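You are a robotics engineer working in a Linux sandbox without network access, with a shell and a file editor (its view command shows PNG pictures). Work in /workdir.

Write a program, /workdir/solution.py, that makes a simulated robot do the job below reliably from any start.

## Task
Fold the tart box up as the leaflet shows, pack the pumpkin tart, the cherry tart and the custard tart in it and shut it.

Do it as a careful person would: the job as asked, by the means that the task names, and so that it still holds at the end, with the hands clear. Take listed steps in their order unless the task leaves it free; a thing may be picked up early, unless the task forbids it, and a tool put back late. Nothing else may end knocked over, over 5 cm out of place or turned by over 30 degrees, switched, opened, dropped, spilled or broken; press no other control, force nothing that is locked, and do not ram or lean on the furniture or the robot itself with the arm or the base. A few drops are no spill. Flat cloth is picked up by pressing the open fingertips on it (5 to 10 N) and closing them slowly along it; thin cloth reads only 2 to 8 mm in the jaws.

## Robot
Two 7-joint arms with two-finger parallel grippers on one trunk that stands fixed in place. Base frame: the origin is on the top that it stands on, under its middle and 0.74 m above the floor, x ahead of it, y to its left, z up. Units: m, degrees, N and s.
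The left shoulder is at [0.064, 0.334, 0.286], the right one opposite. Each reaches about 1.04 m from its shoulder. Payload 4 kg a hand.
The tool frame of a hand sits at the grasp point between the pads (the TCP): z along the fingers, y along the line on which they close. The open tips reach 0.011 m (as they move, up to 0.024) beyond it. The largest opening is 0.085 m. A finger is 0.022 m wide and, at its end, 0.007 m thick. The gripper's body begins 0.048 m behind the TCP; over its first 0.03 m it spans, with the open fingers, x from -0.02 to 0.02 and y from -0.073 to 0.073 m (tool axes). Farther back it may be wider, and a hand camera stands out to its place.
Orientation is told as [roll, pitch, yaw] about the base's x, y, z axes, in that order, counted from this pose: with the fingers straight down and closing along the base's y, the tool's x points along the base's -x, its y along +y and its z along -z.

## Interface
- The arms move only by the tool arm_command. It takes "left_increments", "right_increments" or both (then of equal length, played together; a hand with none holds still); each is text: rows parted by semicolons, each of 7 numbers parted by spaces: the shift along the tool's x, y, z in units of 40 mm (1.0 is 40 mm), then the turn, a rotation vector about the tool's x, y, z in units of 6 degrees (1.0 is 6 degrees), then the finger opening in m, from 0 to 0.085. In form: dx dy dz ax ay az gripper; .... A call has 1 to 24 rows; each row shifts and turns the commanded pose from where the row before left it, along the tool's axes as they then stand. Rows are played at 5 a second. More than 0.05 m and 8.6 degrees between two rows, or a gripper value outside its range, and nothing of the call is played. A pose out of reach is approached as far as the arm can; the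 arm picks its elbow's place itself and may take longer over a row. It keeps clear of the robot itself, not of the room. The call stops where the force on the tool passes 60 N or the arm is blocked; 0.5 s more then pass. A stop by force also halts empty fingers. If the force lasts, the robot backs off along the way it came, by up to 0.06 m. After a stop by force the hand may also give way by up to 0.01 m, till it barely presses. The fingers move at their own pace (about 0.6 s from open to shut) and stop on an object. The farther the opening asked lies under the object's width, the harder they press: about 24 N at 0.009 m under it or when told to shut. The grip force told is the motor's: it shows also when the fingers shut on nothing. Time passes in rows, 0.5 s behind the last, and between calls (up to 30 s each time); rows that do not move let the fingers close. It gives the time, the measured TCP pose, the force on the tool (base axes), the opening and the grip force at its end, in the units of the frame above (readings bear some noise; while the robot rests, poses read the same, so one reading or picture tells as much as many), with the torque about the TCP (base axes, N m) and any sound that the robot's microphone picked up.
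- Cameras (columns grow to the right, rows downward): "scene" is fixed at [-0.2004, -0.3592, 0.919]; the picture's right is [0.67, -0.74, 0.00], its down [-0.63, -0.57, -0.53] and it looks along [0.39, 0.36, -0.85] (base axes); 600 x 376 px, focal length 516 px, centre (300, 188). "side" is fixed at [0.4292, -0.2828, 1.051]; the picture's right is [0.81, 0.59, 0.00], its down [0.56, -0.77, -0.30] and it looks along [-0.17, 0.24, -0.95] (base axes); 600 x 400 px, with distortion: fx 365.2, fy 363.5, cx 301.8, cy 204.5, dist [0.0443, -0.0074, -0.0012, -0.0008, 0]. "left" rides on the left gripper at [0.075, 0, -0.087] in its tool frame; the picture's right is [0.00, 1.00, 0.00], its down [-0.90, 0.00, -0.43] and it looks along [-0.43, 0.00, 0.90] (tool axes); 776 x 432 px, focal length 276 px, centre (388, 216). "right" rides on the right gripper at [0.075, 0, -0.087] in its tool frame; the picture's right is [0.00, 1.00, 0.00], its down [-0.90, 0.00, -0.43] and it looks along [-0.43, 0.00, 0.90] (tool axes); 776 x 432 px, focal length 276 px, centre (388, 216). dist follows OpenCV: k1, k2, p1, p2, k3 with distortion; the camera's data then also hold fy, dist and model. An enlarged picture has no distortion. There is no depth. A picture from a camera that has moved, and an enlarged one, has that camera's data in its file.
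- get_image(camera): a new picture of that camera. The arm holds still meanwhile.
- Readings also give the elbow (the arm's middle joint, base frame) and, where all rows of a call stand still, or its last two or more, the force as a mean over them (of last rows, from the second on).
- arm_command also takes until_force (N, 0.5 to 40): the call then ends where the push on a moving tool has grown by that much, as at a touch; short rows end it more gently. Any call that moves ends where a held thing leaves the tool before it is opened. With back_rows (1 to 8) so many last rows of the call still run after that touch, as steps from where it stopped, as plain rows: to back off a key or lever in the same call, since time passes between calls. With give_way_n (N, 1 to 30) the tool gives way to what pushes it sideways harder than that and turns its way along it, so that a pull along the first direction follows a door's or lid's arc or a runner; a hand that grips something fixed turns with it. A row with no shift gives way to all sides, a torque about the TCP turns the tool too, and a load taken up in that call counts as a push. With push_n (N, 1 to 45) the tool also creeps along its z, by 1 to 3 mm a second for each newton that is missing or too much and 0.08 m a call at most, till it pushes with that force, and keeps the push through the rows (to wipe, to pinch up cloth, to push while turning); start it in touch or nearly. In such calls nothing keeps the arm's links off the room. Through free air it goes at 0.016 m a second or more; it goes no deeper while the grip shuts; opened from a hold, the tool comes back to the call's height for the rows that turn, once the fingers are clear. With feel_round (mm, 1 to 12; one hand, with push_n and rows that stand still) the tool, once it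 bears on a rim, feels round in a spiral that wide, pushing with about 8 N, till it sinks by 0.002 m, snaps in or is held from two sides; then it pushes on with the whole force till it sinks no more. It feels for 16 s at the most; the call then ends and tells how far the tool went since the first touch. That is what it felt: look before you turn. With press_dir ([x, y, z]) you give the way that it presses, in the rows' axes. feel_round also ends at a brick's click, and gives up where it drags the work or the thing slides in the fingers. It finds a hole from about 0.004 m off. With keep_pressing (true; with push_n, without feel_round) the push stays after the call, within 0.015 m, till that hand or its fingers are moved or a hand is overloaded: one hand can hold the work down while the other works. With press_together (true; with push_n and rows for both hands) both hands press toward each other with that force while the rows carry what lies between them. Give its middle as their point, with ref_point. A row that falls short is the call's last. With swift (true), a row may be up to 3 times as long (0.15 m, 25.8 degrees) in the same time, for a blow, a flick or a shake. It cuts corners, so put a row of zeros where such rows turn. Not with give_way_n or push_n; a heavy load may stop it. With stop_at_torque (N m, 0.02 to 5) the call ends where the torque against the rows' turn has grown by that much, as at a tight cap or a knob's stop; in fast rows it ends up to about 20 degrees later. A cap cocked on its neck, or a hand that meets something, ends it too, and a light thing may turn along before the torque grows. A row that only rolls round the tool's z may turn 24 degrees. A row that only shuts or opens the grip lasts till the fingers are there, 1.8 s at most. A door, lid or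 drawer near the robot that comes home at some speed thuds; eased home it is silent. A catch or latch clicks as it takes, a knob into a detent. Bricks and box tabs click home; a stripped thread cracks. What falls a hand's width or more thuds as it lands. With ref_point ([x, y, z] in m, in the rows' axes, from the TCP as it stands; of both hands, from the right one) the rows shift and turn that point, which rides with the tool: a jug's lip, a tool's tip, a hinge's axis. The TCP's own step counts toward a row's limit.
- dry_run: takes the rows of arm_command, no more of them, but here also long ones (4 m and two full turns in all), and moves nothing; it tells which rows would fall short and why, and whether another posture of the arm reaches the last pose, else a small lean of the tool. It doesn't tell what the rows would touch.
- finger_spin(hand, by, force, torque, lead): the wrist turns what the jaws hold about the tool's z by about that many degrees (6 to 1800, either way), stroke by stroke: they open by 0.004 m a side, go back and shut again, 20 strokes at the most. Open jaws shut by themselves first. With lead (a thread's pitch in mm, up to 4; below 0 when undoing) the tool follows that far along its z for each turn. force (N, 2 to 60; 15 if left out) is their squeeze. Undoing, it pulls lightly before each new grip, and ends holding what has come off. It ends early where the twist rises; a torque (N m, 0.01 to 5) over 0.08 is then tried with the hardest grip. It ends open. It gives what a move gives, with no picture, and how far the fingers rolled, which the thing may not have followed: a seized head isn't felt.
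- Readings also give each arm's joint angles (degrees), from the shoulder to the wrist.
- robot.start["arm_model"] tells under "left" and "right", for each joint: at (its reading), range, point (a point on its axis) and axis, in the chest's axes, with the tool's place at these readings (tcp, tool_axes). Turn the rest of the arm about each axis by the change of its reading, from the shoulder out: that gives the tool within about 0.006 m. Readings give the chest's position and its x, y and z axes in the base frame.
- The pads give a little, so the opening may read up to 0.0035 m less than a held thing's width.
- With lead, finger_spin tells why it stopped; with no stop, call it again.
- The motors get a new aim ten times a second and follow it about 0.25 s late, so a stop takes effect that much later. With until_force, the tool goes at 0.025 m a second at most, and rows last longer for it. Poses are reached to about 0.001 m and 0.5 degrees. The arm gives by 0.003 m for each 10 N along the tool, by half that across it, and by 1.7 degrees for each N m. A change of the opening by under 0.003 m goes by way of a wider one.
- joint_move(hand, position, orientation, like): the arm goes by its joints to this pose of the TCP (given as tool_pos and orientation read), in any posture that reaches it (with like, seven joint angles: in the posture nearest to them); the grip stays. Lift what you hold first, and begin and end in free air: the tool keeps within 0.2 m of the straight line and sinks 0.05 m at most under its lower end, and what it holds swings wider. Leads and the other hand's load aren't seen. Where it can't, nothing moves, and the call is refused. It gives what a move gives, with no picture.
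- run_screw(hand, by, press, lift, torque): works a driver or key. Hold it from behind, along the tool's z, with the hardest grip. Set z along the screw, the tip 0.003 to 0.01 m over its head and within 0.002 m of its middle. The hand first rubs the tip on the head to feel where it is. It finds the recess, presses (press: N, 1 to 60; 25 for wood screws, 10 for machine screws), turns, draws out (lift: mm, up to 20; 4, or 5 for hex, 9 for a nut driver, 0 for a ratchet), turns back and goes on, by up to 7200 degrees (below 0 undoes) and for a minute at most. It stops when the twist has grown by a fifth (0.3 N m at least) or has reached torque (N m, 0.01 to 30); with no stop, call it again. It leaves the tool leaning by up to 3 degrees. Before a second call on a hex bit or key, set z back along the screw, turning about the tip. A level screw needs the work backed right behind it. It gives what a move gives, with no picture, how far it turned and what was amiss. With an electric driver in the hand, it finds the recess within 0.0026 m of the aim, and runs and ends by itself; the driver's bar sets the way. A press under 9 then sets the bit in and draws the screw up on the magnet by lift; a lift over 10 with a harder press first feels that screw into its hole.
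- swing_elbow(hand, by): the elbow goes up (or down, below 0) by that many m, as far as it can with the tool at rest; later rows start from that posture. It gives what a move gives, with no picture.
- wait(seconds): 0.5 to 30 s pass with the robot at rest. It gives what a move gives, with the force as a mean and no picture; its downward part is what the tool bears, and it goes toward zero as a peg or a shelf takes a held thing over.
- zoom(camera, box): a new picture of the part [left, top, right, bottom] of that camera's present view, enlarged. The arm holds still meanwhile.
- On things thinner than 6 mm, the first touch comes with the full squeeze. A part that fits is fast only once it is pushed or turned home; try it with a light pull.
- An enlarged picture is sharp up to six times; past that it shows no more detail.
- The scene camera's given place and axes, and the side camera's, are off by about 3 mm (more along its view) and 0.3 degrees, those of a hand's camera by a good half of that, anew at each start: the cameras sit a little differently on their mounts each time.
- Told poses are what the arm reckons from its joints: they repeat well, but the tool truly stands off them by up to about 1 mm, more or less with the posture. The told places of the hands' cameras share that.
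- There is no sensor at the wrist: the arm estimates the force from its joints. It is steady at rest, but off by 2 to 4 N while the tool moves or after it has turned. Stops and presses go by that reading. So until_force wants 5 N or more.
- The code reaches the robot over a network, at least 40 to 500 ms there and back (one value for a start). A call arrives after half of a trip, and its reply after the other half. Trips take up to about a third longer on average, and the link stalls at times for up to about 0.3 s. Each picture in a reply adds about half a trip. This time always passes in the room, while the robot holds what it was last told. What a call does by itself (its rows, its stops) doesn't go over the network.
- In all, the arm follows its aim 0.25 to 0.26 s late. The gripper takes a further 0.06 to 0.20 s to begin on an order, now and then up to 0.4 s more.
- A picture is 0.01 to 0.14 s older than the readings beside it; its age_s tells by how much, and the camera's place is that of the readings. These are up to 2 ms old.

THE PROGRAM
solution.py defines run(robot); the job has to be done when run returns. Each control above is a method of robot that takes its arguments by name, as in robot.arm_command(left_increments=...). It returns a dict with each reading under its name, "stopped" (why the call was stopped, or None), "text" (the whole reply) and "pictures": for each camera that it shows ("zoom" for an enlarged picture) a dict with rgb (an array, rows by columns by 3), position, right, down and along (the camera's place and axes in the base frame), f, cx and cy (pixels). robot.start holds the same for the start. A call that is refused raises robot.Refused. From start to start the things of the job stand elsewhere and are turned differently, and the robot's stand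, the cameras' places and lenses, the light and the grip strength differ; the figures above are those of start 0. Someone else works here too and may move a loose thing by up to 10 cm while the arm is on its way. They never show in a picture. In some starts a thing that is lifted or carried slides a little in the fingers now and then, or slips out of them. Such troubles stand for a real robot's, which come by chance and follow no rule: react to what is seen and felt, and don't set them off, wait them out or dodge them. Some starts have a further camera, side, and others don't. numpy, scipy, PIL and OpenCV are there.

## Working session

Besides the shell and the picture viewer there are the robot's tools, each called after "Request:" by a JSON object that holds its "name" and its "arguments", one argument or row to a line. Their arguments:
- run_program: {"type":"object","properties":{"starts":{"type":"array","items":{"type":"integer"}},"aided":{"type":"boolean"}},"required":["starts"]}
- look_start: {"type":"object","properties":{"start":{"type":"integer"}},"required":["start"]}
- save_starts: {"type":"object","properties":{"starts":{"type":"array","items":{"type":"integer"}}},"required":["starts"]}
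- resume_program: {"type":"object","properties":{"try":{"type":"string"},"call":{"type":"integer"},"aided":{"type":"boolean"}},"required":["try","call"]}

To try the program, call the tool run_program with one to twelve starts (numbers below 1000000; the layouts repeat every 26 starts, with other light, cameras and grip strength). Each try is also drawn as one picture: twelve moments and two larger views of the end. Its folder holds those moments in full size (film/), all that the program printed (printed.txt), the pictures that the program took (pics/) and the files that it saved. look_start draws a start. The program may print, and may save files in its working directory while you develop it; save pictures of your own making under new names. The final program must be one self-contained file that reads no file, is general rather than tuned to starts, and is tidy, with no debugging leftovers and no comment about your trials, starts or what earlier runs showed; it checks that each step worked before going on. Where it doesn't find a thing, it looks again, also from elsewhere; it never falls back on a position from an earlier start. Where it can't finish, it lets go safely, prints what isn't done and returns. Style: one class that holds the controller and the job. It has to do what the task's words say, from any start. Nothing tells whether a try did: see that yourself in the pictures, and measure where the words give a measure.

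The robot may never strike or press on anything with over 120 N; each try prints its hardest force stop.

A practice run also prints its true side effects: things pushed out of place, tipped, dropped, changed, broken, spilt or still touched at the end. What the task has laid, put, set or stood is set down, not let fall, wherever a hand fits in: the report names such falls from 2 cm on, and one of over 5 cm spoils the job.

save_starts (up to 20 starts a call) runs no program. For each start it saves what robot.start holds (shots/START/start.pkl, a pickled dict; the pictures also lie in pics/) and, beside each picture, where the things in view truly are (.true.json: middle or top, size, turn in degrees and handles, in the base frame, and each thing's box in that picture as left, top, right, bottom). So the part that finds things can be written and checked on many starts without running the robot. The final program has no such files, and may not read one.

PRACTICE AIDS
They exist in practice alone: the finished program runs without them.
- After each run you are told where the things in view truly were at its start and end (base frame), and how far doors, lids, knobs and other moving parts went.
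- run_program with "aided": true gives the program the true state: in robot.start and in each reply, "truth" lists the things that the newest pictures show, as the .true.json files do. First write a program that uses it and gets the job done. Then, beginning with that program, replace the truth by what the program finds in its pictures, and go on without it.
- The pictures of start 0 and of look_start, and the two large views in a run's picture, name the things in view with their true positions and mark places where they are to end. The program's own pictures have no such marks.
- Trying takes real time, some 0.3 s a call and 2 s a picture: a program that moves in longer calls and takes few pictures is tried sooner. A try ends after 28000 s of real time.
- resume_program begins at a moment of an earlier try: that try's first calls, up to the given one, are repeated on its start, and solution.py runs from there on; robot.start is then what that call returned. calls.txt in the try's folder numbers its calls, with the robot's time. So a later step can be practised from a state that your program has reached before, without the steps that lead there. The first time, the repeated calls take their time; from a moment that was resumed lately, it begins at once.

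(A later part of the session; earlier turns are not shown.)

```bash
cd /workdir; cat src/c_plan.py
```

```text
    # ================================================================ room to move
    # Each slack is in mm, or scaled to count alike.

    def arm_line(self, hand, place):
        """The shoulder, the elbow and the wrist, with the elbow up."""
        shoulder, wrist = self.shoulder[hand], place.point - WRIST * place.axes[..., 2]
        length = np.linalg.norm(wrist - shoulder, axis=-1, keepdims=True)
        along = np.minimum((UPPER_ARM ** 2 + length ** 2 - FOREARM ** 2) / (2 * length), UPPER_ARM)
        out = (wrist - shoulder) / length
        return shoulder, shoulder + out * along + unit(UP - out * out[..., 2:]) * np.sqrt(
            UPPER_ARM ** 2 - along ** 2), wrist

    def joint_slack(self, hand, place):
        """The slack of the arm's joints, and the twist of its last one."""
        shoulder, elbow, wrist = self.arm_line(hand, place)
        down, forearm, side = place.axes[..., 2], unit(wrist - elbow), unit(np.cross(UP, wrist - shoulder))
        length = np.linalg.norm(wrist - shoulder, axis=-1)
        bend = np.degrees(np.arctan2(dot(np.cross(forearm, down), side), dot(forearm, down)))
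        swerve = np.degrees(np.abs(np.arcsin(dot(down, side))))
        twist = np.degrees(np.arctan2(dot(forearm, place.axes[..., 1]), dot(forearm, place.axes[..., 0])))
        # The arm has to pass in front of the mast once it reaches in as far as that.
        inward = -np.sign(shoulder[1])
        mast = np.maximum(inward * dot(MAST_AT_ELBOW - shoulder, side) - 60, -inward * wrist[..., 1] - 90)
        return np.min([length - 254, 718 - length, 3 * (bend - 4), 2 * (110 - bend), 3 * (2.5 * bend - swerve),
                       1.5 * (168 - np.abs(twist)), mast], 0), twist

    def room_slack(self, place):
        middles, radii = hand_balls(place)
        return (on_map(self.room, middles, 2) - radii).min(-1) - 2

    def hand_slack(self, hand, place):
        return np.minimum(self.joint_slack(hand, place)[0], self.room_slack(place))

    def link_gaps(self, hand, place, other):
        """The gaps between the two arms' links; the last is that between the hands, taken as rods."""
        links = []
        for side, where in ((hand, place), (OTHER[hand], other)):
            joints = [*self.arm_line(side, where), where.point - 100 * where.axes[..., 2]]
            links.append(list(zip(joints, joints[1:])))
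        return np.array(np.broadcast_arrays(*(segment_gap(*a, *b) for a, b in itertools.product(*links)))) - 105

    def arms_apart(self, hand, place, other):
        return self.link_gaps(hand, place, other)[:-1].min(0)

    def robot_apart(self, hand, place, other):
        return np.minimum(self.arms_apart(hand, place, other), hands_apart(place, other))

    def chart_rests(self):
        """Finds where each hand can wait, high up near its shoulder, and maps the room that this leaves the other."""
        for hand, side in zip(HANDS, (1, -1)):
            places = [tips_at(*(self.shoulder[hand] + radius * heading(side * angle))[:2], height, side * (angle + 115))
                      for height in (240, 320) for radius, angle in (
                          (270, -20), (250, 5), (220, -45), (220, 35), (170, -20), (170, 10), (170, 70))]
            self.rests[hand] = [place for place in places if self.hand_slack(hand, place) > 5]
            work = Place(MAP_POINTS[::4, ::4] + 90 * UP, FINGERS_DOWN, 0)
            gaps = np.array([self.link_gaps(OTHER[hand], work, rest).min(0) for rest in self.rests[hand]])
            self.elbow_room[OTHER[hand]] = np.minimum.accumulate(gaps[..., ::side], 2)[..., ::side].max(0)

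    def alone_slack(self, hand, place):
        """The slack that a working hand has from the other one at rest."""
        return on_map(self.elbow_room[hand], place.point - 0.7 * WRIST * place.axes[..., 2], 4)

    def off_card(self, place, card):
        """The slack between a hand and the standing parts of the box."""
        middles, radii = hand_balls(place)
        return (card.query(in_box(middles, self.pose))[0] - radii).min(-1) - 8

    def card_slack(self, folds, poses):
        """The slack of the card in the room, and of its footing on the table."""
        feet = [(x, y, 0) for x in (-60, 60) for y in (-55, 55 if folds['back'] > 20 else 110)]
        return np.minimum(1.5 * (on_map(self.room, placed(card_points(folds, 30), poses), 2).min(-1) - 5),
                          on_map(self.table, placed(feet, poses)).min(-1))

    # ================================================================ travelling

    def crossing(self, hand, start, goal, height, bulge):
        """A path up to a height, across it in a bow, and down."""
        ends = np.array([(*place.point[:2], max(place.point[2], height)) for place in (start, goal)])
        both = stacked([start, goal])
        arm, twist = bearing(self.arm_line(hand, both)[2] - self.shoulder[hand]), self.joint_slack(hand, both)[1]
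        twist += wrap(bearing(both.axes[..., 0]) - arm - twist)
        spin = wrap(arm[1] - arm[0]) + twist[1] - twist[0]
        tilt = Rotation.from_matrix(start.axes.T @ yawed(-spin) @ goal.axes).as_rotvec()
        count = max(np.hypot(np.linalg.norm(ends[1] - ends[0]), 3 * bulge) / 34,
                    np.hypot(spin, np.degrees(np.linalg.norm(tilt))) / 8.3)
        share = np.linspace(0, 1, int(count) + 2)
        across = ends[0] + np.outer(share, ends[1] - ends[0]) + np.outer(
            bulge * np.sin(np.pi * share), heading(bearing(ends[1] - ends[0]) + 90))
        up, down = (np.linspace(place.point, end, int(np.ceil((end - place.point)[2] / 34)), endpoint=False)
                    for place, end in zip((start, goal), ends))
        share = np.r_[np.zeros(len(up)), share, np.ones(len(down))]
        axes = yawed(share * spin) @ start.axes @ Rotation.from_rotvec(np.outer(share, tilt)).as_matrix()
        return Place(np.vstack([up, across, down[::-1]]), axes, max(start.grip, goal.grip))

    def leg(self, hand, start, goal, other=None):
        """The best path of one hand past the room, the card and the other hand, and its cost."""
        best, card = (np.inf, None), card_above(self.folds, 50)
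        for height, bulge in itertools.product((0, 130, 170, 210, 260, 370), (0, 50, -50, 120, -120)):
            path = self.crossing(hand, start, goal, height, bulge)
            rows = np.arange(len(path.point))
            if len(rows) + 0.5 >= best[0]:
                continue
            slack = np.minimum(self.hand_slack(hand, path), self.off_card(path, card))
            if other is not None:
                slack = np.minimum(slack, self.robot_apart(hand, path, other))
            # A tight start or goal excuses the rows next to it.
            excuse = np.maximum(8 - slack[0] - 1.5 * rows, min(8 - slack[-1], 16) - 1.5 * rows[::-1])
            least = (slack + excuse.clip(0)).min()
            cost = len(rows) + 50 * np.exp(-least / 5) if least > LEAST_SLACK else np.inf
            if cost < best[0]:
                best = (cost, [Place(point, axes, goal.grip) for point, axes in zip(path.point, path.axes)])
        return best

    def travel(self, goals):
        """Brings both hands to base-frame places: together if they can, else in turn, if need be by way of a rest."""
        paths = {hand: self.leg(hand, self.aim[hand], goals[hand])[1] for hand in HANDS}
        if all(paths.values()):
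            rows = max(map(len, paths.values()))
            paths = {hand: path + path[-1:] * (rows - len(path)) for hand, path in paths.items()}
            gaps = self.robot_apart('left', stacked(paths['left']), stacked(paths['right']))
            if gaps.min() > min(15, gaps[0] - 1, gaps[-1] - 1):
                self.move(paths, 45)
                return self.resync(*HANDS)
        orders = [[(hand, goals[hand]), (OTHER[hand], goals[OTHER[hand]])] for hand in HANDS]
        orders += [[(order[1][0], rest)] + order for order in orders for rest in self.rests[order[1][0]]]
        best = (np.inf, [])
        for order in orders:
            places, total, legs = dict(self.aim), 0, []
            for hand, goal in order:
                if total < best[0]:
                    cost, path = self.leg(hand, places[hand], goal, places[OTHER[hand]])
                    places[hand], total, legs = goal, total + cost, legs + [{hand: path}]
            best = min(best, (total, legs), key=lambda option: option[0])
        if not best[1]:
            raise Trouble('the hands found no clear path')
        for leg in best[1]:
            self.move(leg, 45)
        return self.resync(*HANDS)

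    def travel_alone(self, hand, places):
        """Brings one hand to the first of its base-frame places, and the other out of the way of them all."""
        idle = OTHER[hand]
        rests = [self.aim[idle]] * int(fingertips(self.aim[idle])[2] > 230) + self.rests[idle]
        gaps = [min(self.robot_apart(hand, stacked(places), rest).min(), 40) for rest in rests]
        if max(gaps) < 3 * LEAST_SLACK:
            raise Trouble('the idle hand found no place out of the way')
        self.travel({hand: places[0], idle: rests[np.argmax(gaps)]})

    # ================================================================ where the box has to lie

    def keys_slack(self, hand, keys, poses, most, least=LEAST_SLACK, alone=False):
        """For each box pose, the slack of a hand at its key places, which it must reach without unwinding.

        The slack is at most `most`, and is not worked out further once it is down to `least`.
        """
        slack, twist = np.minimum(np.full(len(poses), AMPLE_SLACK), most), np.full(len(poses), np.nan)
        for key in keys:
            live = np.flatnonzero(slack > least)
            place = in_base(key, poses[live])
            joints, turned = self.joint_slack(hand, place)
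            slack[live] = np.minimum(slack[live], np.where(np.abs(turned - twist[live]) > 180, -np.inf, joints))
            twist[live] = turned
            if fingertips(key)[2] < 8:
                slack[live] = np.minimum(slack[live], on_map(self.table, place.point))
            if alone:
                slack[live] = np.minimum(slack[live], self.alone_slack(hand, place))
        for key in keys:
            live = np.flatnonzero(slack > least)
            slack[live] = np.minimum(slack[live], self.room_slack(in_base(key, poses[live])))
        return slack

    def best_ways(self, step, folds, poses):
        """For each box pose, the best slack for a step and what gives it: the numbers of hand, way and help."""
        best, choice = np.full(len(poses), LEAST_SLACK), np.zeros((len(poses), 3), int)
        card = np.minimum(self.card_slack(folds, poses), self.card_slack({**folds, **step.folds}, poses))
        if step.tart and not self.boxed(step.tart):
            gaps = (placed(card_points(folds, 30), poses) - self.tarts[step.tart])[..., :2]
            card = np.minimum(card, np.linalg.norm(gaps, axis=-1).min(-1) - 75)
        walls = card_above(folds, 12)
        for w, way in enumerate(step.ways):
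            caps = [self.help_slack(way.keys, keys, walls if step.force else None) for keys in way.helps]
            for h, hand in enumerate(HANDS):
                most = min(way.hands[hand], AMPLE_SLACK - 13 * (self.tried.count((step.name, h, w)) // 2 * 2))
                own = self.keys_slack(hand, way.keys, poses, np.minimum(card, most), best, not way.helps)
                for k, keys in enumerate(way.helps or [None]):
                    live = np.flatnonzero(np.minimum(own, caps[k] if keys else np.inf) > best)
                    slack = own[live]
                    if keys and live.size:
                        slack = self.keys_slack(OTHER[hand], keys, poses[live], np.minimum(slack, caps[k]), best[live])
                        live, slack = live[slack > best[live]], slack[slack > best[live]]
                        for pair in itertools.zip_longest(way.keys, keys, fillvalue=keys[-1]) if live.size else ():
                            slack = np.minimum(slack, self.arms_apart(hand, *(in_base(key, poses[live]) for key in pair)))
                    choice[live[slack > best[live]]] = h, w, k
                    best[live] = np.maximum(best[live], slack)
        return best, choice

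    @staticmethod
    def help_slack(work, keys, walls):
        """The slack of the helping hand from the working one; if it holds the card down, from the walls too."""
        slack = 2 * min(hands_apart(stacked(work), key).min() for key in keys) + 6
        if walls is None:
            return slack
        middles, radii = hand_balls(stacked(keys))
        lean = np.linalg.norm(keys[-1].axes[:2, 2])
        return min(slack, 3 * (walls.query(middles)[0] - radii).min() + 12, AMPLE_SLACK - 25 * lean)

    @staticmethod
    def holds_to_move(folds):
        """Box-frame places by which the box can be moved: pressed on while it is flat, else pinched by a wall."""
        if folds['lid'] > 55:
            return []
        pinches = [tips_at(84 * s, -25, 12, facing, grip=30)
                   for s in (1, -1) if folds['side', s] > 60 for facing in (90, -90)]
        if folds['inner'] > 60:
            pinches += [tips_at(45 * s, -73, 12, facing, grip=30) for s in (1, -1) for facing in (0, 180)]
        return pinches or [tips_at(x, y, CARD, facing) for facing in (45, 135, 225, 315)
                           for x, y in ((0, 0), (55, 0), (-55, 0), (0, -50), (0, 50), (0, 160), (0, 230))]

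    def plan_moves(self, steps):
        """Chooses for each step a pose for the box, so that it has room and is moved little.

        Gives the plan's cost and, for each step, the pose before it and the moves that lead on from there: the hand,
        its hold and the box's poses on the way.
        """
        xs, ys = (np.arange(low + (at - low) % 18, high, 18) for at, low, high in zip(self.pose, (0, -420), (540, 420)))
        yaws = self.pose[2] + np.arange(36) * 10.0
        poses = np.stack(np.meshgrid(xs, ys, yaws, indexing='ij'), -1)
        stages = list(itertools.accumulate([self.folds] + [step.folds for step in steps], lambda a, b: {**a, **b}))
        tightest = min(0, self.card_slack(self.folds, self.pose) - 1)
        usable = np.max([self.card_slack(folds, poses.reshape(-1, 3)) for folds in (stages[0], stages[-1])], 0)
        usable = usable.reshape(poses.shape[:3]) > tightest
        poses, count = poses[usable], usable.sum()
        number = np.pad(np.where(usable, np.cumsum(usable).reshape(usable.shape) - 1, -1), ((1,), (1,), (0,)),
                        constant_values=-1)
        pairs = []
        for offset in list(itertools.product((-1, 0, 1), repeat=3))[:13]:
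            twin = np.roll(number, offset, (0, 1, 2))
            pairs.append(np.column_stack([number.ravel(), twin.ravel()])[((number >= 0) & (twin >= 0)).ravel()])
        one, two = np.vstack(pairs).T
        stride = np.linalg.norm(wrap(poses[one] - poses[two]) * (1, 1, 1.5), axis=1) / 400
        value, plans, known = np.zeros(count), [], {}
        for step, folds in reversed(list(zip(steps, stages))):
            slack = self.best_ways(step, folds, poses)[0]
            value += np.where(slack > LEAST_SLACK, 8 * np.exp(-slack / 7), 1000 if step is not steps[0] else 1e6)
            # Layer 0 of the graph is the box at rest, each other layer the box in one hold; the last node is the goal.
            holds = list(itertools.product(HANDS, self.holds_to_move(folds)))
            card, nodes = self.card_slack(folds, poses), np.arange(count)
            edges = [(np.full(count, (len(holds) + 1) * count), nodes, value + 1)]
            for layer, (hand, hold) in enumerate(holds, 1):
                key = hand, hold.point.tobytes(), hold.axes.tobytes()
                if key not in known:
                    known[key] = self.keys_slack(hand, [hold], poses, AMPLE_SLACK, alone=True)
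                fits = (known[key] > 3) & (card > (tightest if step is steps[0] else 0))
                toll = 1 + 6 * np.exp(-np.minimum(known[key], card).clip(-20) / 7)
                go = fits[one] & fits[two] & ((poses[one, 2] == poses[two, 2]) | (hold.grip > 0))
                for a, b, cost in ((nodes[fits], nodes[fits] + layer * count, 0.7 + 0.3 * toll[fits]),
                                   (one[go] + layer * count, two[go] + layer * count,
                                    stride[go] * (toll[one[go]] + toll[two[go]]) / 2)):
                    edges += [(a, b, cost), (b, a, cost)]
            a, b, cost = map(np.concatenate, zip(*edges))
            goal = (len(holds) + 1) * count
            value, onward = csgraph.dijkstra(sparse.csr_matrix((cost, (a, b)), (goal + 1,) * 2), indices=goal,
                                             return_predecessors=True)
            value = value[:count] - 1
            plans.insert(0, (holds, onward, goal))
        node, plan = np.argmin(np.linalg.norm(poses - self.pose, axis=1)), {}
        total = value[node]
        for step, (holds, onward, goal) in zip(steps, plans):
            route = [node]
            while onward[route[-1]] != goal:
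                route.append(onward[route[-1]])
            plan[step.name] = poses[node], [(*holds[layer - 1], poses[np.array(list(part)) % count])
                                            for layer, part in itertools.groupby(route, lambda n: n // count) if layer]
            node = route[-1]
        return total, plan
```

```bash
cd /workdir; cat src/d_see.py
```

```text
    # ================================================================ pictures

    def snap(self, hand):
        """A picture from a hand's camera, with the robot's own parts masked."""
        return self.to_view(hand, self.call('get_image', camera=hand)['pictures'][hand])

    def to_view(self, hand, picture):
        colour = cv2.cvtColor(np.asarray(picture['rgb'], np.float32) / 255, cv2.COLOR_RGB2Lab)
        view = View(hand, colour, None, np.array(picture['position']) * 1000,
                    np.array([picture['right'], picture['down'], picture['along']], float),
                    float(picture['f']), np.array([picture['cx'], picture['cy']]) - 0.5)
        return view._replace(clear=self.not_robot(view))

    def not_robot(self, view):
        """The mask of the pixels that show no part of the robot."""
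        rows, columns = view.colour.shape[:2]
        v, u = np.mgrid[1.5:rows:4, 1.5:columns:4]
        rays = unit(np.dstack([u - view.centre[0], v - view.centre[1], np.full_like(u, view.focal)]) @ view.axes)
        hidden = np.zeros(u.shape, bool)
        rods = [(np.array(a, float), np.array(b, float), radius) for a, b, radius in MAST]
        for hand in HANDS:
            place, shoulder = self.measured(hand), self.shoulder[hand]
            elbow, wrist = self.reading(hand, 'elbow') * 1000, place.point - place.axes[:, 2] * WRIST
            rods += [(shoulder * (1, 1, 0), shoulder, 50), (shoulder, elbow, 52), (elbow, wrist, 48)]
            blocks = hand_blocks(place.grip)
            if hand == view.hand:
                blocks = blocks[:-2]
            else:
                rods.append((wrist, place.point - place.axes[:, 2] * 140, 50))
            start, slope = (view.origin - place.point) @ place.axes, 1 / (rays @ place.axes + 1e-9)
            for low, high in blocks:
                one, two = (low - start) * slope, (high - start) * slope
                hidden |= np.maximum(np.minimum(one, two).max(-1), 0) < np.maximum(one, two).min(-1)
        for a, b, radius in rods:
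            hidden |= segment_gap(view.origin, view.origin + rays * 1500, a, b) < radius
        hidden = cv2.dilate(hidden.astype(np.uint8), np.ones((3, 3), np.uint8))
        return 1 - cv2.resize(hidden, (columns, rows), interpolation=cv2.INTER_NEAREST)

    def camera(self, view):
        """The camera's place and axes, corrected by what is known of its mounting error."""
        error = self.mount_error[6 * HANDS.index(view.hand):][:6]
        axes = Rotation.from_rotvec(np.radians(error[3:])).as_matrix() @ view.axes
        return view.origin - error[:3] @ axes, axes

    def project(self, view, points):
        origin, axes = self.camera(view)
        seen = (points - origin) @ axes.T
        return view.centre + view.focal * seen[..., :2] / np.maximum(seen[..., 2:], 1.0)

    @staticmethod
    def sample(image, pixels):
        """The image's values at sub-pixel places; zero outside it."""
        flat = np.clip(pixels, -9, 9999).reshape(len(pixels), -1, 2).astype(np.float32)
        values = cv2.remap(image, flat, None, cv2.INTER_LINEAR)
        return values.reshape(pixels.shape[:-1] + image.shape[2:])

    def from_above(self, view, image, height, corner=MAP_CORNER, cell=MAP_CELL, shape=MAP_SHAPE):
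        """An image of this view laid onto the level plane at this height, and where it is valid."""
        origin, axes = self.camera(view)
        lens = np.array([[view.focal, 0, view.centre[0]], [0, view.focal, view.centre[1]], [0, 0, 1]])
        plane = np.column_stack([[0, cell, 0], [cell, 0, 0], np.array([*corner, height]) - origin])
        warp = lens @ axes @ plane
        laid, valid = (cv2.warpPerspective(one, warp, shape[::-1], flags=cv2.INTER_LINEAR | cv2.WARP_INVERSE_MAP)
                       for one in (image, view.clear))
        in_front = np.add.outer(warp[2, 1] * np.arange(shape[0]), warp[2, 0] * np.arange(shape[1])) + warp[2, 2] > 30
        return laid, cv2.erode(valid * in_front, np.ones((3, 3), np.uint8)).astype(np.float32)

    # ================================================================ seeing the box

    def edges_in(self, view, pose, folds):
        """The card's edge samples that this view shows."""
        frames = list(panel_frames(folds).values())
        spin, shift = (np.array([frame[i] for frame in frames]) for i in (0, 1))
        origin, axes = self.camera(view)
        eyes = np.einsum('pji,pj->pi', spin, in_box(origin, pose) - shift)
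        inner_face = eyes[EDGE_PANEL, 2] > CARD / 2
        bend = np.array([folds[name] for name in CREASES] + [0.0])[EDGE_CREASE]
        corner = CARD / 2 * np.tan(np.radians(np.clip(bend, 0, 100)) / 2) * np.where(inner_face, -1, 0.7)
        flat = EDGE_POINT + EDGE_NORMAL * corner[:, None] + np.outer(inner_face, UP * CARD)
        sight = unit(eyes[EDGE_PANEL] - flat)
        cut_face = (EDGE_CREASE < 0) & ((sight * EDGE_NORMAL).sum(1) > 0.05)
        shown = cut_face | (((EDGE_CREASE < 0) | (bend > 40)) & (np.abs(sight[:, 2]) > 0.15))
        spins = spin[EDGE_PANEL]
        points = np.einsum('nij,nj->ni', spins, flat) + shift[EDGE_PANEL]
        normals = np.einsum('nij,nj->ni', spins, EDGE_NORMAL)
        for index, (_, corners) in enumerate(PANELS.values()):
            target = (points - np.where(cut_face, 0.0, 2.5)[:, None] * normals - shift[index]) @ spin[index]
            share = (CARD / 2 - eyes[index, 2]) / (target[:, 2] - eyes[index, 2] + 1e-9)
            crossing = eyes[index] + (target - eyes[index]) * share[:, None]
            shown &= (EDGE_PANEL == index) | (share < 0) | (share > 1) | (outside_by(corners, crossing) > 1.0)
        through = spins[:, :, 2] * np.where(inner_face, -CARD, CARD)[:, None] * cut_face[:, None]
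        pixel, along, out, back = (self.project(view, placed(points + step, pose))
                                   for step in (0, np.cross(normals, spins[:, :, 2]), normals + through, through))
        across = unit((along - pixel)[:, ::-1] * (1, -1))
        across *= np.sign((across * (out - pixel)).sum(1, keepdims=True))
        for offset in (-4, 4):
            shown &= self.sample(view.clear, pixel + offset * across) > 0
        points = placed(points, pose)
        scale = view.focal / np.maximum((points - origin) @ axes[2], 1.0)
        band = ((back - pixel) * across).sum(1)
        return Edges(np.flatnonzero(shown), *(one[shown] for one in (points, pixel, across, scale, band)))

    def edge_strength(self, view, edges, reach):
        """Pixel offsets across each edge, and how much the picture looks like that edge at each."""
        count = int(np.ceil(2 * np.clip(reach * np.median(edges.scale), 1.0, 40)))
        width = np.clip(np.round(2 * edges.band), 3, 24).astype(int)[:, None]
        steps = (np.arange(-count - 4, count + width.max() + 4) + 0.5) / 2
        tangent = edges.across[:, ::-1] * (1, -1) * edges.scale[:, None]
        line = edges.pixel[:, None] + steps[None, :, None] * edges.across[:, None]
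        profile = sum(self.sample(view.colour, line + slide * tangent[:, None]) for slide in (-2, -1, 0, 1, 2)) / 5
        total = np.pad(np.cumsum(profile, 1), ((0, 0), (1, 0), (0, 0)))
        rows, at = np.arange(len(width))[:, None], np.arange(2 * count + 1)[None] + 4
        inside, band, beyond = ((total[rows, end] - total[rows, start]) / (end - start)[..., None]
                                for start, end in ((at - 3, at), (at, at + width), (at + width, at + width + 3)))
        paleness = np.array([1.0, -1.0, 0.0])
        dark_band = (inside - band) @ paleness + 0.5 * np.clip((beyond - band) @ paleness, 0, None)
        step = np.linalg.norm((inside - band) * (0.7, 1.4, 1.4), axis=-1)
        contrast = np.where(edges.band[:, None] > 0.8, np.clip(dark_band, 0, None), step)
        strength = contrast / (contrast + 12) * (0.25 + 0.75 * self.cardness(view.hand, inside))
        return np.arange(-count, count + 1) / 2, strength

    def cardness(self, hand, colour):
        """How much a colour is the card's, whatever the brightness."""
        tint = colour[..., 1:] / (colour[..., :1] + 16)
        return np.exp(-(((tint - self.card_tint[hand]) / (0.09, 0.13)) ** 2).sum(-1))

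    def match_edges(self, view, edges, reach):
        """For each edge the pixel offset at which it is seen, and the strength there."""
        offsets, strength = self.edge_strength(view, edges, reach)
        span = np.maximum(reach * edges.scale, 1.5)[:, None]
        best = np.argmax((strength * np.exp(-0.5 * (offsets / span) ** 2))[:, 1:-1], 1) + 1
        left, peak, right = (strength[np.arange(len(best)), best + i] for i in (-1, 0, 1))
        nudge = np.clip((right - left) / np.maximum(2 * (2 * peak - left - right), 1e-4), -1, 1)
        return offsets[best] + nudge / 2, peak

    def fit_box(self, views, pose, folds, slack, reaches=(8, 5, 3, 2, 1.5), learn=False):
        """Fits the box pose, its folds (within `slack`) and the cameras' mounting errors to the views."""
        creases, mounts = slice(3, 3 + len(CREASES)), slice(3 + len(CREASES), 15 + len(CREASES))
        size = mounts.stop + 3 * len(views)
        known_error, pose = self.mount_error.copy(), np.array(pose, float)
        start = np.r_[pose, [folds[name] for name in CREASES], known_error, np.zeros(3 * len(views))]
        spread = np.r_[30, 30, 10, [slack[name] for name in CREASES], np.full(12, np.inf), [0.5] * 3 * len(views)]
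        prior = np.diag(1 / spread ** 2)
        prior[mounts, mounts] = self.mount_information
        state = start.copy()
        for reach in reaches:
            information, pull, tally = prior.copy(), prior @ (start - state), np.zeros(3)
            frames = panel_frames(folds)
            pivots = placed([frames[n][0] @ CREASE_LINES[n][0] + frames[n][1] for n in CREASES], pose)
            hinges = np.array([frames[n][0] @ CREASE_LINES[n][1] for n in CREASES]) @ turn(UP, pose[2]).T
            for number, view in enumerate(views):
                own = slice(mounts.stop + 3 * number, mounts.stop + 3 * number + 3)
                view = view._replace(origin=view.origin - state[own])
                edges = self.edges_in(view, pose, folds)
                if len(edges.index) < 10:
                    continue
                offset, strength = self.match_edges(view, edges, reach)
                origin, axes = self.camera(view)
                seen = (edges.point - origin) @ axes.T
                # The edge's shift in mm for a shift of its point, in the camera's and in the base's axes.
                lens = np.column_stack([edges.across, -(edges.across * seen[:, :2]).sum(1) / seen[:, 2]])
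                base = lens @ axes
                slope = np.zeros((len(offset), size))
                slope[:, :2], slope[:, own] = base[:, :2], base
                slope[:, 2] = np.radians(np.cross(edges.point - pose * (1, 1, 0), base)[:, 2])
                slope[:, creases] = CARRIES[EDGE_PANEL[edges.index]] * np.radians(
                    (np.cross(hinges, edges.point[:, None] - pivots) * base[:, None]).sum(-1))
                first = mounts.start + 6 * HANDS.index(view.hand)
                slope[:, first:first + 6] = np.hstack([lens, np.radians(np.cross(seen, lens))])
                miss = offset / edges.scale
                noise = 0.6 + 0.7 / edges.scale
                worth = np.where(EDGE_CREASE[edges.index] < 0, 1.0, 0.5)
                weight = ((np.clip(strength / 0.35, 0, 1) * worth) ** 2
                          / (1 + (miss / (0.3 * reach + 0.3 / edges.scale)) ** 2) ** 2 / noise ** 2 / 2)
                information += slope.T @ (slope * weight[:, None])
                pull += slope.T @ (weight * miss)
                seen = np.clip(strength / 0.2 - 0.5, 0, 1) * np.clip(3 - 2 * np.abs(miss) / noise, 0, 1)
                tally += np.array([seen, np.where(edges.band > 0.8, 0.5, 0.3), np.ones_like(seen)]) @ worth
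            state += np.linalg.solve(information, pull)
            pose, folds = state[:3].copy(), dict(zip(CREASES, state[creases]))
            self.mount_error = state[mounts].copy()
        covariance = np.linalg.inv(information)
        agreement = tally[0] / max(tally[2], 60)
        if learn and agreement > 0.65:
            self.mount_information = np.linalg.inv(covariance[mounts, mounts])
        else:
            self.mount_error = known_error
        doubt = np.sqrt(covariance[0, 0] + covariance[1, 1] + covariance[2, 2] * np.radians(120) ** 2)
        return Fit(tally[0] - tally[1], agreement, doubt, pose, folds)

    def search_box(self, views, centre, half, yaws):
        """The likeliest poses of the box, folded as it is, within `half` of `centre`."""
        sharp = np.array([self.folds[name] > 40 for name in CREASES] + [True])[EDGE_CREASE]
        frames = list(panel_frames(self.folds).values())
        spin, shift = (np.array([frame[i] for frame in frames])[EDGE_PANEL[sharp]] for i in (0, 1))
        points = np.einsum('nij,nj->ni', spin, EDGE_POINT[sharp] + UP * CARD / 2) + shift
        tangents = np.einsum('nij,nj->ni', spin, np.cross(EDGE_NORMAL[sharp], UP))
        level = np.abs(tangents[:, 2]) < 0.3
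        return self.sweep(views, points[level], bearing(tangents[level]) + 90, centre, half, yaws)

    def sweep(self, views, points, normals, centre, half, yaws):
        """The poses at which a shape's level edges (points, bearings of their normals) show best."""
        cell, bins = 2.0, 8
        margin = np.linalg.norm(points[:, :2], axis=1).max() + 10
        levels, level_of = np.unique(np.round((points[:, 2] - 2) / 8) * 8 + 2, return_inverse=True)
        corner = np.asarray(centre, float) - half - margin
        shape = tuple(2 * np.ceil((np.asarray(half) + margin) / cell).astype(int))
        maps = []
        for level in levels:
            total, seen = np.zeros((bins, shape[0] // 2, shape[1] // 2), np.float32), 0.6
            for view in views:
                laid, valid = self.from_above(view, view.colour, level, corner, cell, shape)
                laid = cv2.GaussianBlur(laid, (0, 0), 0.8) * np.float32([0.7, 1.4, 1.4])
                dx, dy = np.gradient(laid, axis=(0, 1))
                xx, xy, yy = ((p * q).sum(-1) for p, q in ((dx, dx), (dx, dy), (dy, dy)))
                for k, angle in enumerate(np.arange(bins) * 2 * np.pi / bins):
                    aligned = ((xx - yy) * np.cos(angle) + 2 * xy * np.sin(angle)) / (xx + yy + 6) * valid
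                    total[k] += cv2.dilate(aligned.astype(np.float32), np.ones((3, 3), np.uint8))[::2, ::2]
                seen = seen + valid[::2, ::2]
            maps.append(total / seen)
        rows, columns = (np.asarray(half) / cell).astype(int)
        scores = np.zeros((len(yaws), rows, columns), np.float32)
        for score, yaw in zip(scores, yaws):
            cells = np.round((placed(points, (margin, margin, yaw))[:, :2]) / (2 * cell)).astype(int)
            kinds = np.round((normals + yaw) * bins / 180).astype(int) % bins
            for (row, column), kind, level in zip(cells, kinds, level_of):
                score += maps[level][kind, row:row + rows, column:column + columns]
        peaks = np.argwhere(scores == ndimage.maximum_filter(scores, 7))
        peaks = peaks[np.argsort(-scores[tuple(peaks.T)])[:4]]
        return [np.array([*(corner + margin + 2 * cell * peak[1:]), yaws[peak[0]]]) for peak in peaks]

    def learn_tint(self, views, pose):
        """Takes the card's tint for each camera from the flat blank."""
        spots = placed([(x, y, CARD) for x in range(-70, 71, 20) for y in range(-150, 280, 20)], pose)
        for hand in HANDS:
            colours = np.vstack([self.sample(view.colour, pixels)[self.sample(view.clear, pixels) > 0]
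                                 for view in views if view.hand == hand for pixels in [self.project(view, spots)]])
            if len(colours) > 30:
                self.card_tint[hand] = np.median(colours[:, 1:] / (colours[:, :1] + 16), 0)

    # ================================================================ seeing the room and the tarts

    def agreement_at(self, views, height, corner=MAP_CORNER, cell=MAP_CELL, shape=MAP_SHAPE):
        """How well the views' textures agree on a level plane: high where a surface truly lies there."""
        textures, seen = [], 0
        for view in views:
            laid, valid = self.from_above(view, np.log(cv2.GaussianBlur(view.colour[..., 0], (0, 0), 0.9) + 10),
                                          height, corner, cell, shape)
            valid = cv2.erode(valid, np.ones((5, 5), np.uint8))
            fine = laid - cv2.GaussianBlur(laid, (0, 0), 2.5)
            textures.append(valid * fine / np.sqrt(cv2.blur(fine * fine, (7, 7)) + 0.005 ** 2))
            seen = seen + valid
        pairs = sum(textures) ** 2 - sum(one * one for one in textures)
        return cv2.blur(pairs, (9, 9)) / (cv2.blur(seen * (seen - 1), (9, 9)) + 0.8)


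    def board_points(self):
        return [] if self.board is None else placed(BOARD_POINTS, self.board)

    def chart_table(self, views):
        """Maps the table top and the open air beyond its edges; all else counts as standing in the way."""
        corner, cell = np.array([-1200.0, -1600.0]), 8.0
        floor = cv2.GaussianBlur(self.agreement_at(views, -TABLE_HEIGHT, corner, cell, (400, 400)), (0, 0), 4)
        air = np.zeros(MAP_SHAPE, bool)
        for view in views:
            below = view.origin + (MAP_POINTS - view.origin) * (1 + TABLE_HEIGHT / view.origin[2])
            air |= self.from_above(view, view.clear, 0)[1] * self.sample(
                floor, (below[..., :2] - corner)[..., ::-1] / cell) > 0.15
        table = cv2.GaussianBlur(self.agreement_at(views, 0), (0, 0), 2) > 0.22
        known = [*placed(card_points(self.folds, filled=True), self.pose), *self.board_points()]
        table |= near_points(known, 30) | near_points([(0, 0, 0), *self.shoulder.values()], 115)
        free = signed_distance(signed_distance(table | air, MAP_CELL) > -14, MAP_CELL) > 14
        gaps, _ = ndimage.label(~free)
        free |= np.bincount(gaps.ravel())[gaps] * MAP_CELL ** 2 < 6000
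        self.free = signed_distance(free, MAP_CELL) > 10
        beyond = signed_distance(signed_distance(air & ~table, MAP_CELL) > 15, MAP_CELL) > -15
        self.table = signed_distance(free & ~beyond, MAP_CELL) - 25

    def chart_room(self):
        """Maps how far each point over the table lies from everything that is in the way."""
        cell = 2 * MAP_CELL
        points = MAP_POINTS[::2, ::2, None] + np.outer(np.arange(0, 400, cell), UP)
        x, y, z = np.moveaxis(points, -1, 0)
        overhead = (z > 290) & (x > 0) & (x + np.abs(y) < 620) & (np.abs(y) < 370)
        low = near_points(self.board_points(), 8) | near_points(
            [tart for name, tart in self.tarts.items() if not self.boxed(name)], TART_RADIUS)
        free = (self.free[::2, ::2, None] | overhead) & ~(low[::2, ::2, None] & (z <= 30))
        near = (x < 140) & (z >= 12)
        for a, b, radius in [*MAST, *((shoulder * (1, 1, 0), shoulder, 48) for shoulder in self.shoulder.values())]:
            free[near] &= segment_gap(points[near], points[near], np.array(a), np.array(b)) > radius
        self.room = signed_distance(free, cell)
        self.chart_rests()

    def spot_tarts(self, view, centre, half, height):
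        """The tarts that a view shows near a point, taken to have their tops at this height: name, place, score."""
        cell, corner = 1.5, np.asarray(centre[:2]) - half - 36
        shape = tuple(np.broadcast_to(2 * (np.asarray(half) + 36) / cell, 2).astype(int))
        laid, valid = self.from_above(view, view.colour, height, corner, cell, shape)
        tint = cv2.GaussianBlur(laid[..., 1:] / (laid[..., :1] + 16), (0, 0), 1.0)
        marks = np.dstack([tint[..., 0], tint[..., 1] - 2 * tint[..., 0]])
        rays = heading(np.arange(0, 360, 22.5))[:, :2] / cell

        def ring(image, radius):
            return np.array([cv2.warpAffine(image, np.float32([[1, 0, -dy], [0, 1, -dx]]), shape[::-1])
                             for dx, dy in rays * radius])

        seen = ring(valid, 19) * ring(valid, 26) > 0.99
        contrast = np.arctan((ring(marks, 19) - ring(marks, 26)) / 0.2) * seen[..., None]
        score = np.sort(contrast, 0)[2:9].mean(0).max(-1) * (seen.sum(0) >= 13)
        spotted = []
        for peak in np.argwhere((score > 0.55) & (score == ndimage.maximum_filter(score, 21))):
            patch = tuple(slice(max(at - 6, 0), at + 7) for at in peak)
            middle = np.array([part.start for part in patch]) + ndimage.center_of_mass(
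                (score[patch] - 0.7 * score[tuple(peak)]).clip(0))
            filling = self.sample(tint, np.vstack([middle + rays * radius for radius in (6, 12, 17)])[:, ::-1])
            colour = np.median(filling, 0)
            blotchy = np.median(np.linalg.norm(filling - colour, axis=1)) / np.linalg.norm(colour)
            for name, (low, high, depth) in FILLINGS.items():
                merit = score[tuple(peak)] - blotchy / 2
                if low < bearing(colour) < high and np.linalg.norm(colour) > depth and merit > 0.55:
                    spotted.append((name, np.array([*(corner + cell * middle), height]), merit))
        return spotted
```

```bash
cd /workdir; cat src/e_look.py
```

```text
    # ================================================================ looking

    def survey(self):
        """Pictures of the whole table from high up, three from each hand."""
        rounds, views = {}, []
        for hand, side in zip(HANDS, (1, -1)):
            places = [tips_at(x, side * y, 335, side * facing, -lean * heading(side * facing)[:2])
                      for x, y, facing, lean in ((325, 160, 90, 0.08), (360, 150, 0, 0.25), (340, 160, -90, 0.25))]
            rounds[hand] = places[::-1] if self.reading(hand, 'joint angles')[6] > -25 else places
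        if self.room is None:
            first, second = sorted(HANDS, key=lambda hand: self.aim[hand].point @ self.shoulder[hand])
            try:
                self.jump(first, rounds[first][0])
            except self.robot.Refused:
                first, second = second, first
                self.jump(first, rounds[first][0])
            self.jump(second, rounds[second][0])
        else:
            self.travel({hand: rounds[hand][0] for hand in HANDS})
        for stop in range(3):
            self.move({hand: [rounds[hand][stop]] for hand in HANDS})
            views += [self.snap(hand) for hand in HANDS]
        self.resync(*HANDS)
        return views

    def view_of(self, point, avoid=()):
        """Brings a hand over a point and takes a picture; `avoid` lists camera places that were used before."""
        choices = []
        for hand, angle, radius, height, facing in itertools.product(
                HANDS, range(0, 360, 45), (40, 110, 190), (200, 320), (-50, 0, 50)):
            place = tips_at(*(point + radius * heading(angle))[:2], height, angle + facing)
            lens = place.point + place.axes @ (75, 0, -87)
            if self.hand_slack(hand, place) > 8 and all(np.linalg.norm(lens - used) > 130 for used in avoid):
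                choices.append((radius + abs(height - 320) / 2 + abs(abs(facing) - 50) / 2, hand, place))
        if not choices:
            raise Trouble('no camera can be brought there')
        _, hand, place = min(choices, key=lambda choice: choice[0])
        self.travel_alone(hand, [place])
        return self.snap(hand)

    def find_box(self, views):
        """The best fit of the box, folded as it is, anywhere on the table."""
        slack = {name: 3.0 if self.folds[name] > 10 else 0.5 for name in CREASES}
        return best_of(self.fit_box(views, pose, self.folds, slack) for pose in self.search_box(
            views, (250, 0), np.array([260, 440]), np.arange(-180, 180, 2.5)))

    def find_tarts(self, views, names, centre=(250, 0), half=(400, 720)):
        """The middles of the named tarts' tops, as far as the views show them."""
        found, merits = {}, {}
        for view in views:
            lens = self.camera(view)[0]
            for name, point, merit in self.spot_tarts(view, centre, half, BOARD_HEIGHT + TART_TOP):
                merit += unit(lens - point)[2]
                if name in names and merit > merits.get(name, 0):
                    height = self.height_under(point) + TART_TOP
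                    found[name], merits[name] = lens + (point - lens) * (height - lens[2]) / (point - lens)[2], merit
        return found

    def height_under(self, point):
        """The height of what a tart at this point stands on: the board, the card or the table."""
        if outside_by(PANELS['floor'][1], in_box(point, self.pose)) < 0:
            return CARD
        return BOARD_HEIGHT * (self.board is None or outside_by(BOARD_OUTLINE, in_box(point, self.board)) < 0)

    def boxed(self, name):
        """Whether this tart was last seen within the box's walls."""
        return outside_by(PANELS['floor'][1], in_box(self.tarts[name], self.pose)) < -18

    def chart(self, views):
        """Finds the tarts and their board in the views, and maps the room round them."""
        self.tarts = self.find_tarts(views, TARTS)
        if self.tarts:
            points, normals = along_outline(BOARD_OUTLINE, 5.0)
            self.board = self.sweep(views, points + UP * BOARD_HEIGHT, bearing(normals),
                                    np.median(list(self.tarts.values()), 0)[:2], np.array([100, 100]),
                                    np.arange(-90, 90, 3.0))[0]
        self.chart_table(views)
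        self.chart_room()

    def take_stock(self):
        """Finds the flat blank and the tarts, and learns the cameras' errors and the room."""
        for _ in range(2):
            views = self.survey()
            pose = self.find_box(views).pose
            self.learn_tint(views, pose)
            fit = self.fit_box(views, pose, self.folds, dict.fromkeys(CREASES, 0.3), learn=True)
            if fit.agreement > 0.65:
                break
        else:
            raise Trouble('the blank was not found')
        self.pose = fit.pose
        self.chart(views)
        for turn_number in range(4):
            if len(self.tarts) == len(TARTS) and all(self.free_at(tart, 75) for tart in self.tarts.values()):
                return
            spot = np.mean(list(self.tarts.values()), 0) if self.tarts else (220, 480 * (-1) ** turn_number, 0)
            views.append(self.view_of(np.array(spot), [view.origin for view in views[6:]]))
            self.chart(views)
        if len(self.tarts) < len(TARTS):
            raise Trouble('not every tart was found')

    def free_at(self, point, radius):
        return self.free[near_points([point], radius)].all()

    def glance(self):
        """Makes sure, from where the hands are, that the box still lies where it did."""
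        fit, _ = self.see_box([self.snap(hand) for hand in HANDS], {}, 30)
        if fit.agreement < 0.4 or self.distance(self.pose, fit.pose) > 12:
            raise Trouble('the box is not where it was')
        self.pose, self.folds = fit.pose, fit.folds

    def look(self, worked=()):
        """Lifts the hands and finds the box and its folds again, from elsewhere too if that leaves a doubt."""
        self.lift_hands(*HANDS, height=card_points(self.folds)[:, 2].max().clip(40, 140) + 150)
        for hand in HANDS:
            self.unwind(hand)
        views = [self.snap(hand) for hand in HANDS]
        fit, sure = self.see_box(views, worked)
        with contextlib.suppress(Trouble):
            while not sure and len(views) < 4:
                views.append(self.view_of(self.pose * (1, 1, 0), [view.origin for view in views]))
                fit, sure = self.see_box(views, worked)
        if fit.agreement < 0.5:
            views = self.survey()
            self.pose = self.find_box(views).pose
            fit, _ = self.see_box(views, worked)
        if fit.agreement < 0.5:
            raise Trouble('the box was not found')
        self.pose, self.folds = fit.pose, fit.folds
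        return views

    @staticmethod
    def distance(one, two):
        return np.linalg.norm((one - two)[:2]) + 2.5 * abs(wrap(one[2] - two[2]))

    def see_box(self, views, worked, trust=3):
        """The best fit of the box to these views, and whether they leave no doubt of it.

        `worked` holds the angles to which creases were to be folded; they may have stayed anywhere short of them.
        A fit that is not as expected has to beat one that is by the score `trust`.
        """
        def fit_from(pose, folds):
            fit = self.fit_box(views, pose, folds, slack)
            return fit._replace(score=fit.score - trust * differs(fit, self.pose, self.folds))

        def differs(fit, pose, folds):
            return self.distance(fit.pose, pose) > 7 or any(abs(fit.folds[name] - folds[name]) > 15 for name in worked)

        slack = {name: 12.0 if name in worked else 4.0 if self.folds[name] > 10 else 1.0 for name in CREASES}
        fits = [fit_from(self.pose, self.folds)]
        if fits[0].agreement < 0.76:
            fits += [fit_from(self.pose + 13 * heading(self.pose[2] + way), self.folds) for way in range(0, 360, 45)]
        for half, spin, enough in ((44, 14, 0.7), (130, 44, 0.55)):
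            if best_of(fits).agreement < enough:
                fits += [fit_from(pose, self.folds) for pose in self.search_box(
                    views, self.pose[:2], np.array([half, half]), self.pose[2] + np.arange(-spin, spin, 2))]
        for _ in range(2 if worked else 0):
            best = fit_from(best_of(fits).pose, best_of(fits).folds)
            guesses = [{name: share * worked[name] for name in worked} for share in np.arange(10) / 8]
            fits = [best] + [fit for fit in fits if self.distance(fit.pose, best.pose) > 7] + [
                fit_from(best.pose, {**best.folds, **guess}) for guess in guesses]
        best = best_of(fits)
        lead = best.score - max([0] + [fit.score for fit in fits if differs(fit, best.pose, best.folds)])
        witnesses = sum(len(self.edges_in(view, best.pose, best.folds).index) > 50 for view in views)
        self.dbg = f'a{best.agreement:.2f} d{best.doubt:.1f} m{lead:.0f} n{len(fits)} w{witnesses}'
        return best, best.agreement > 0.55 and best.doubt < 2.2 and lead > 6 and witnesses > bool(worked)
```

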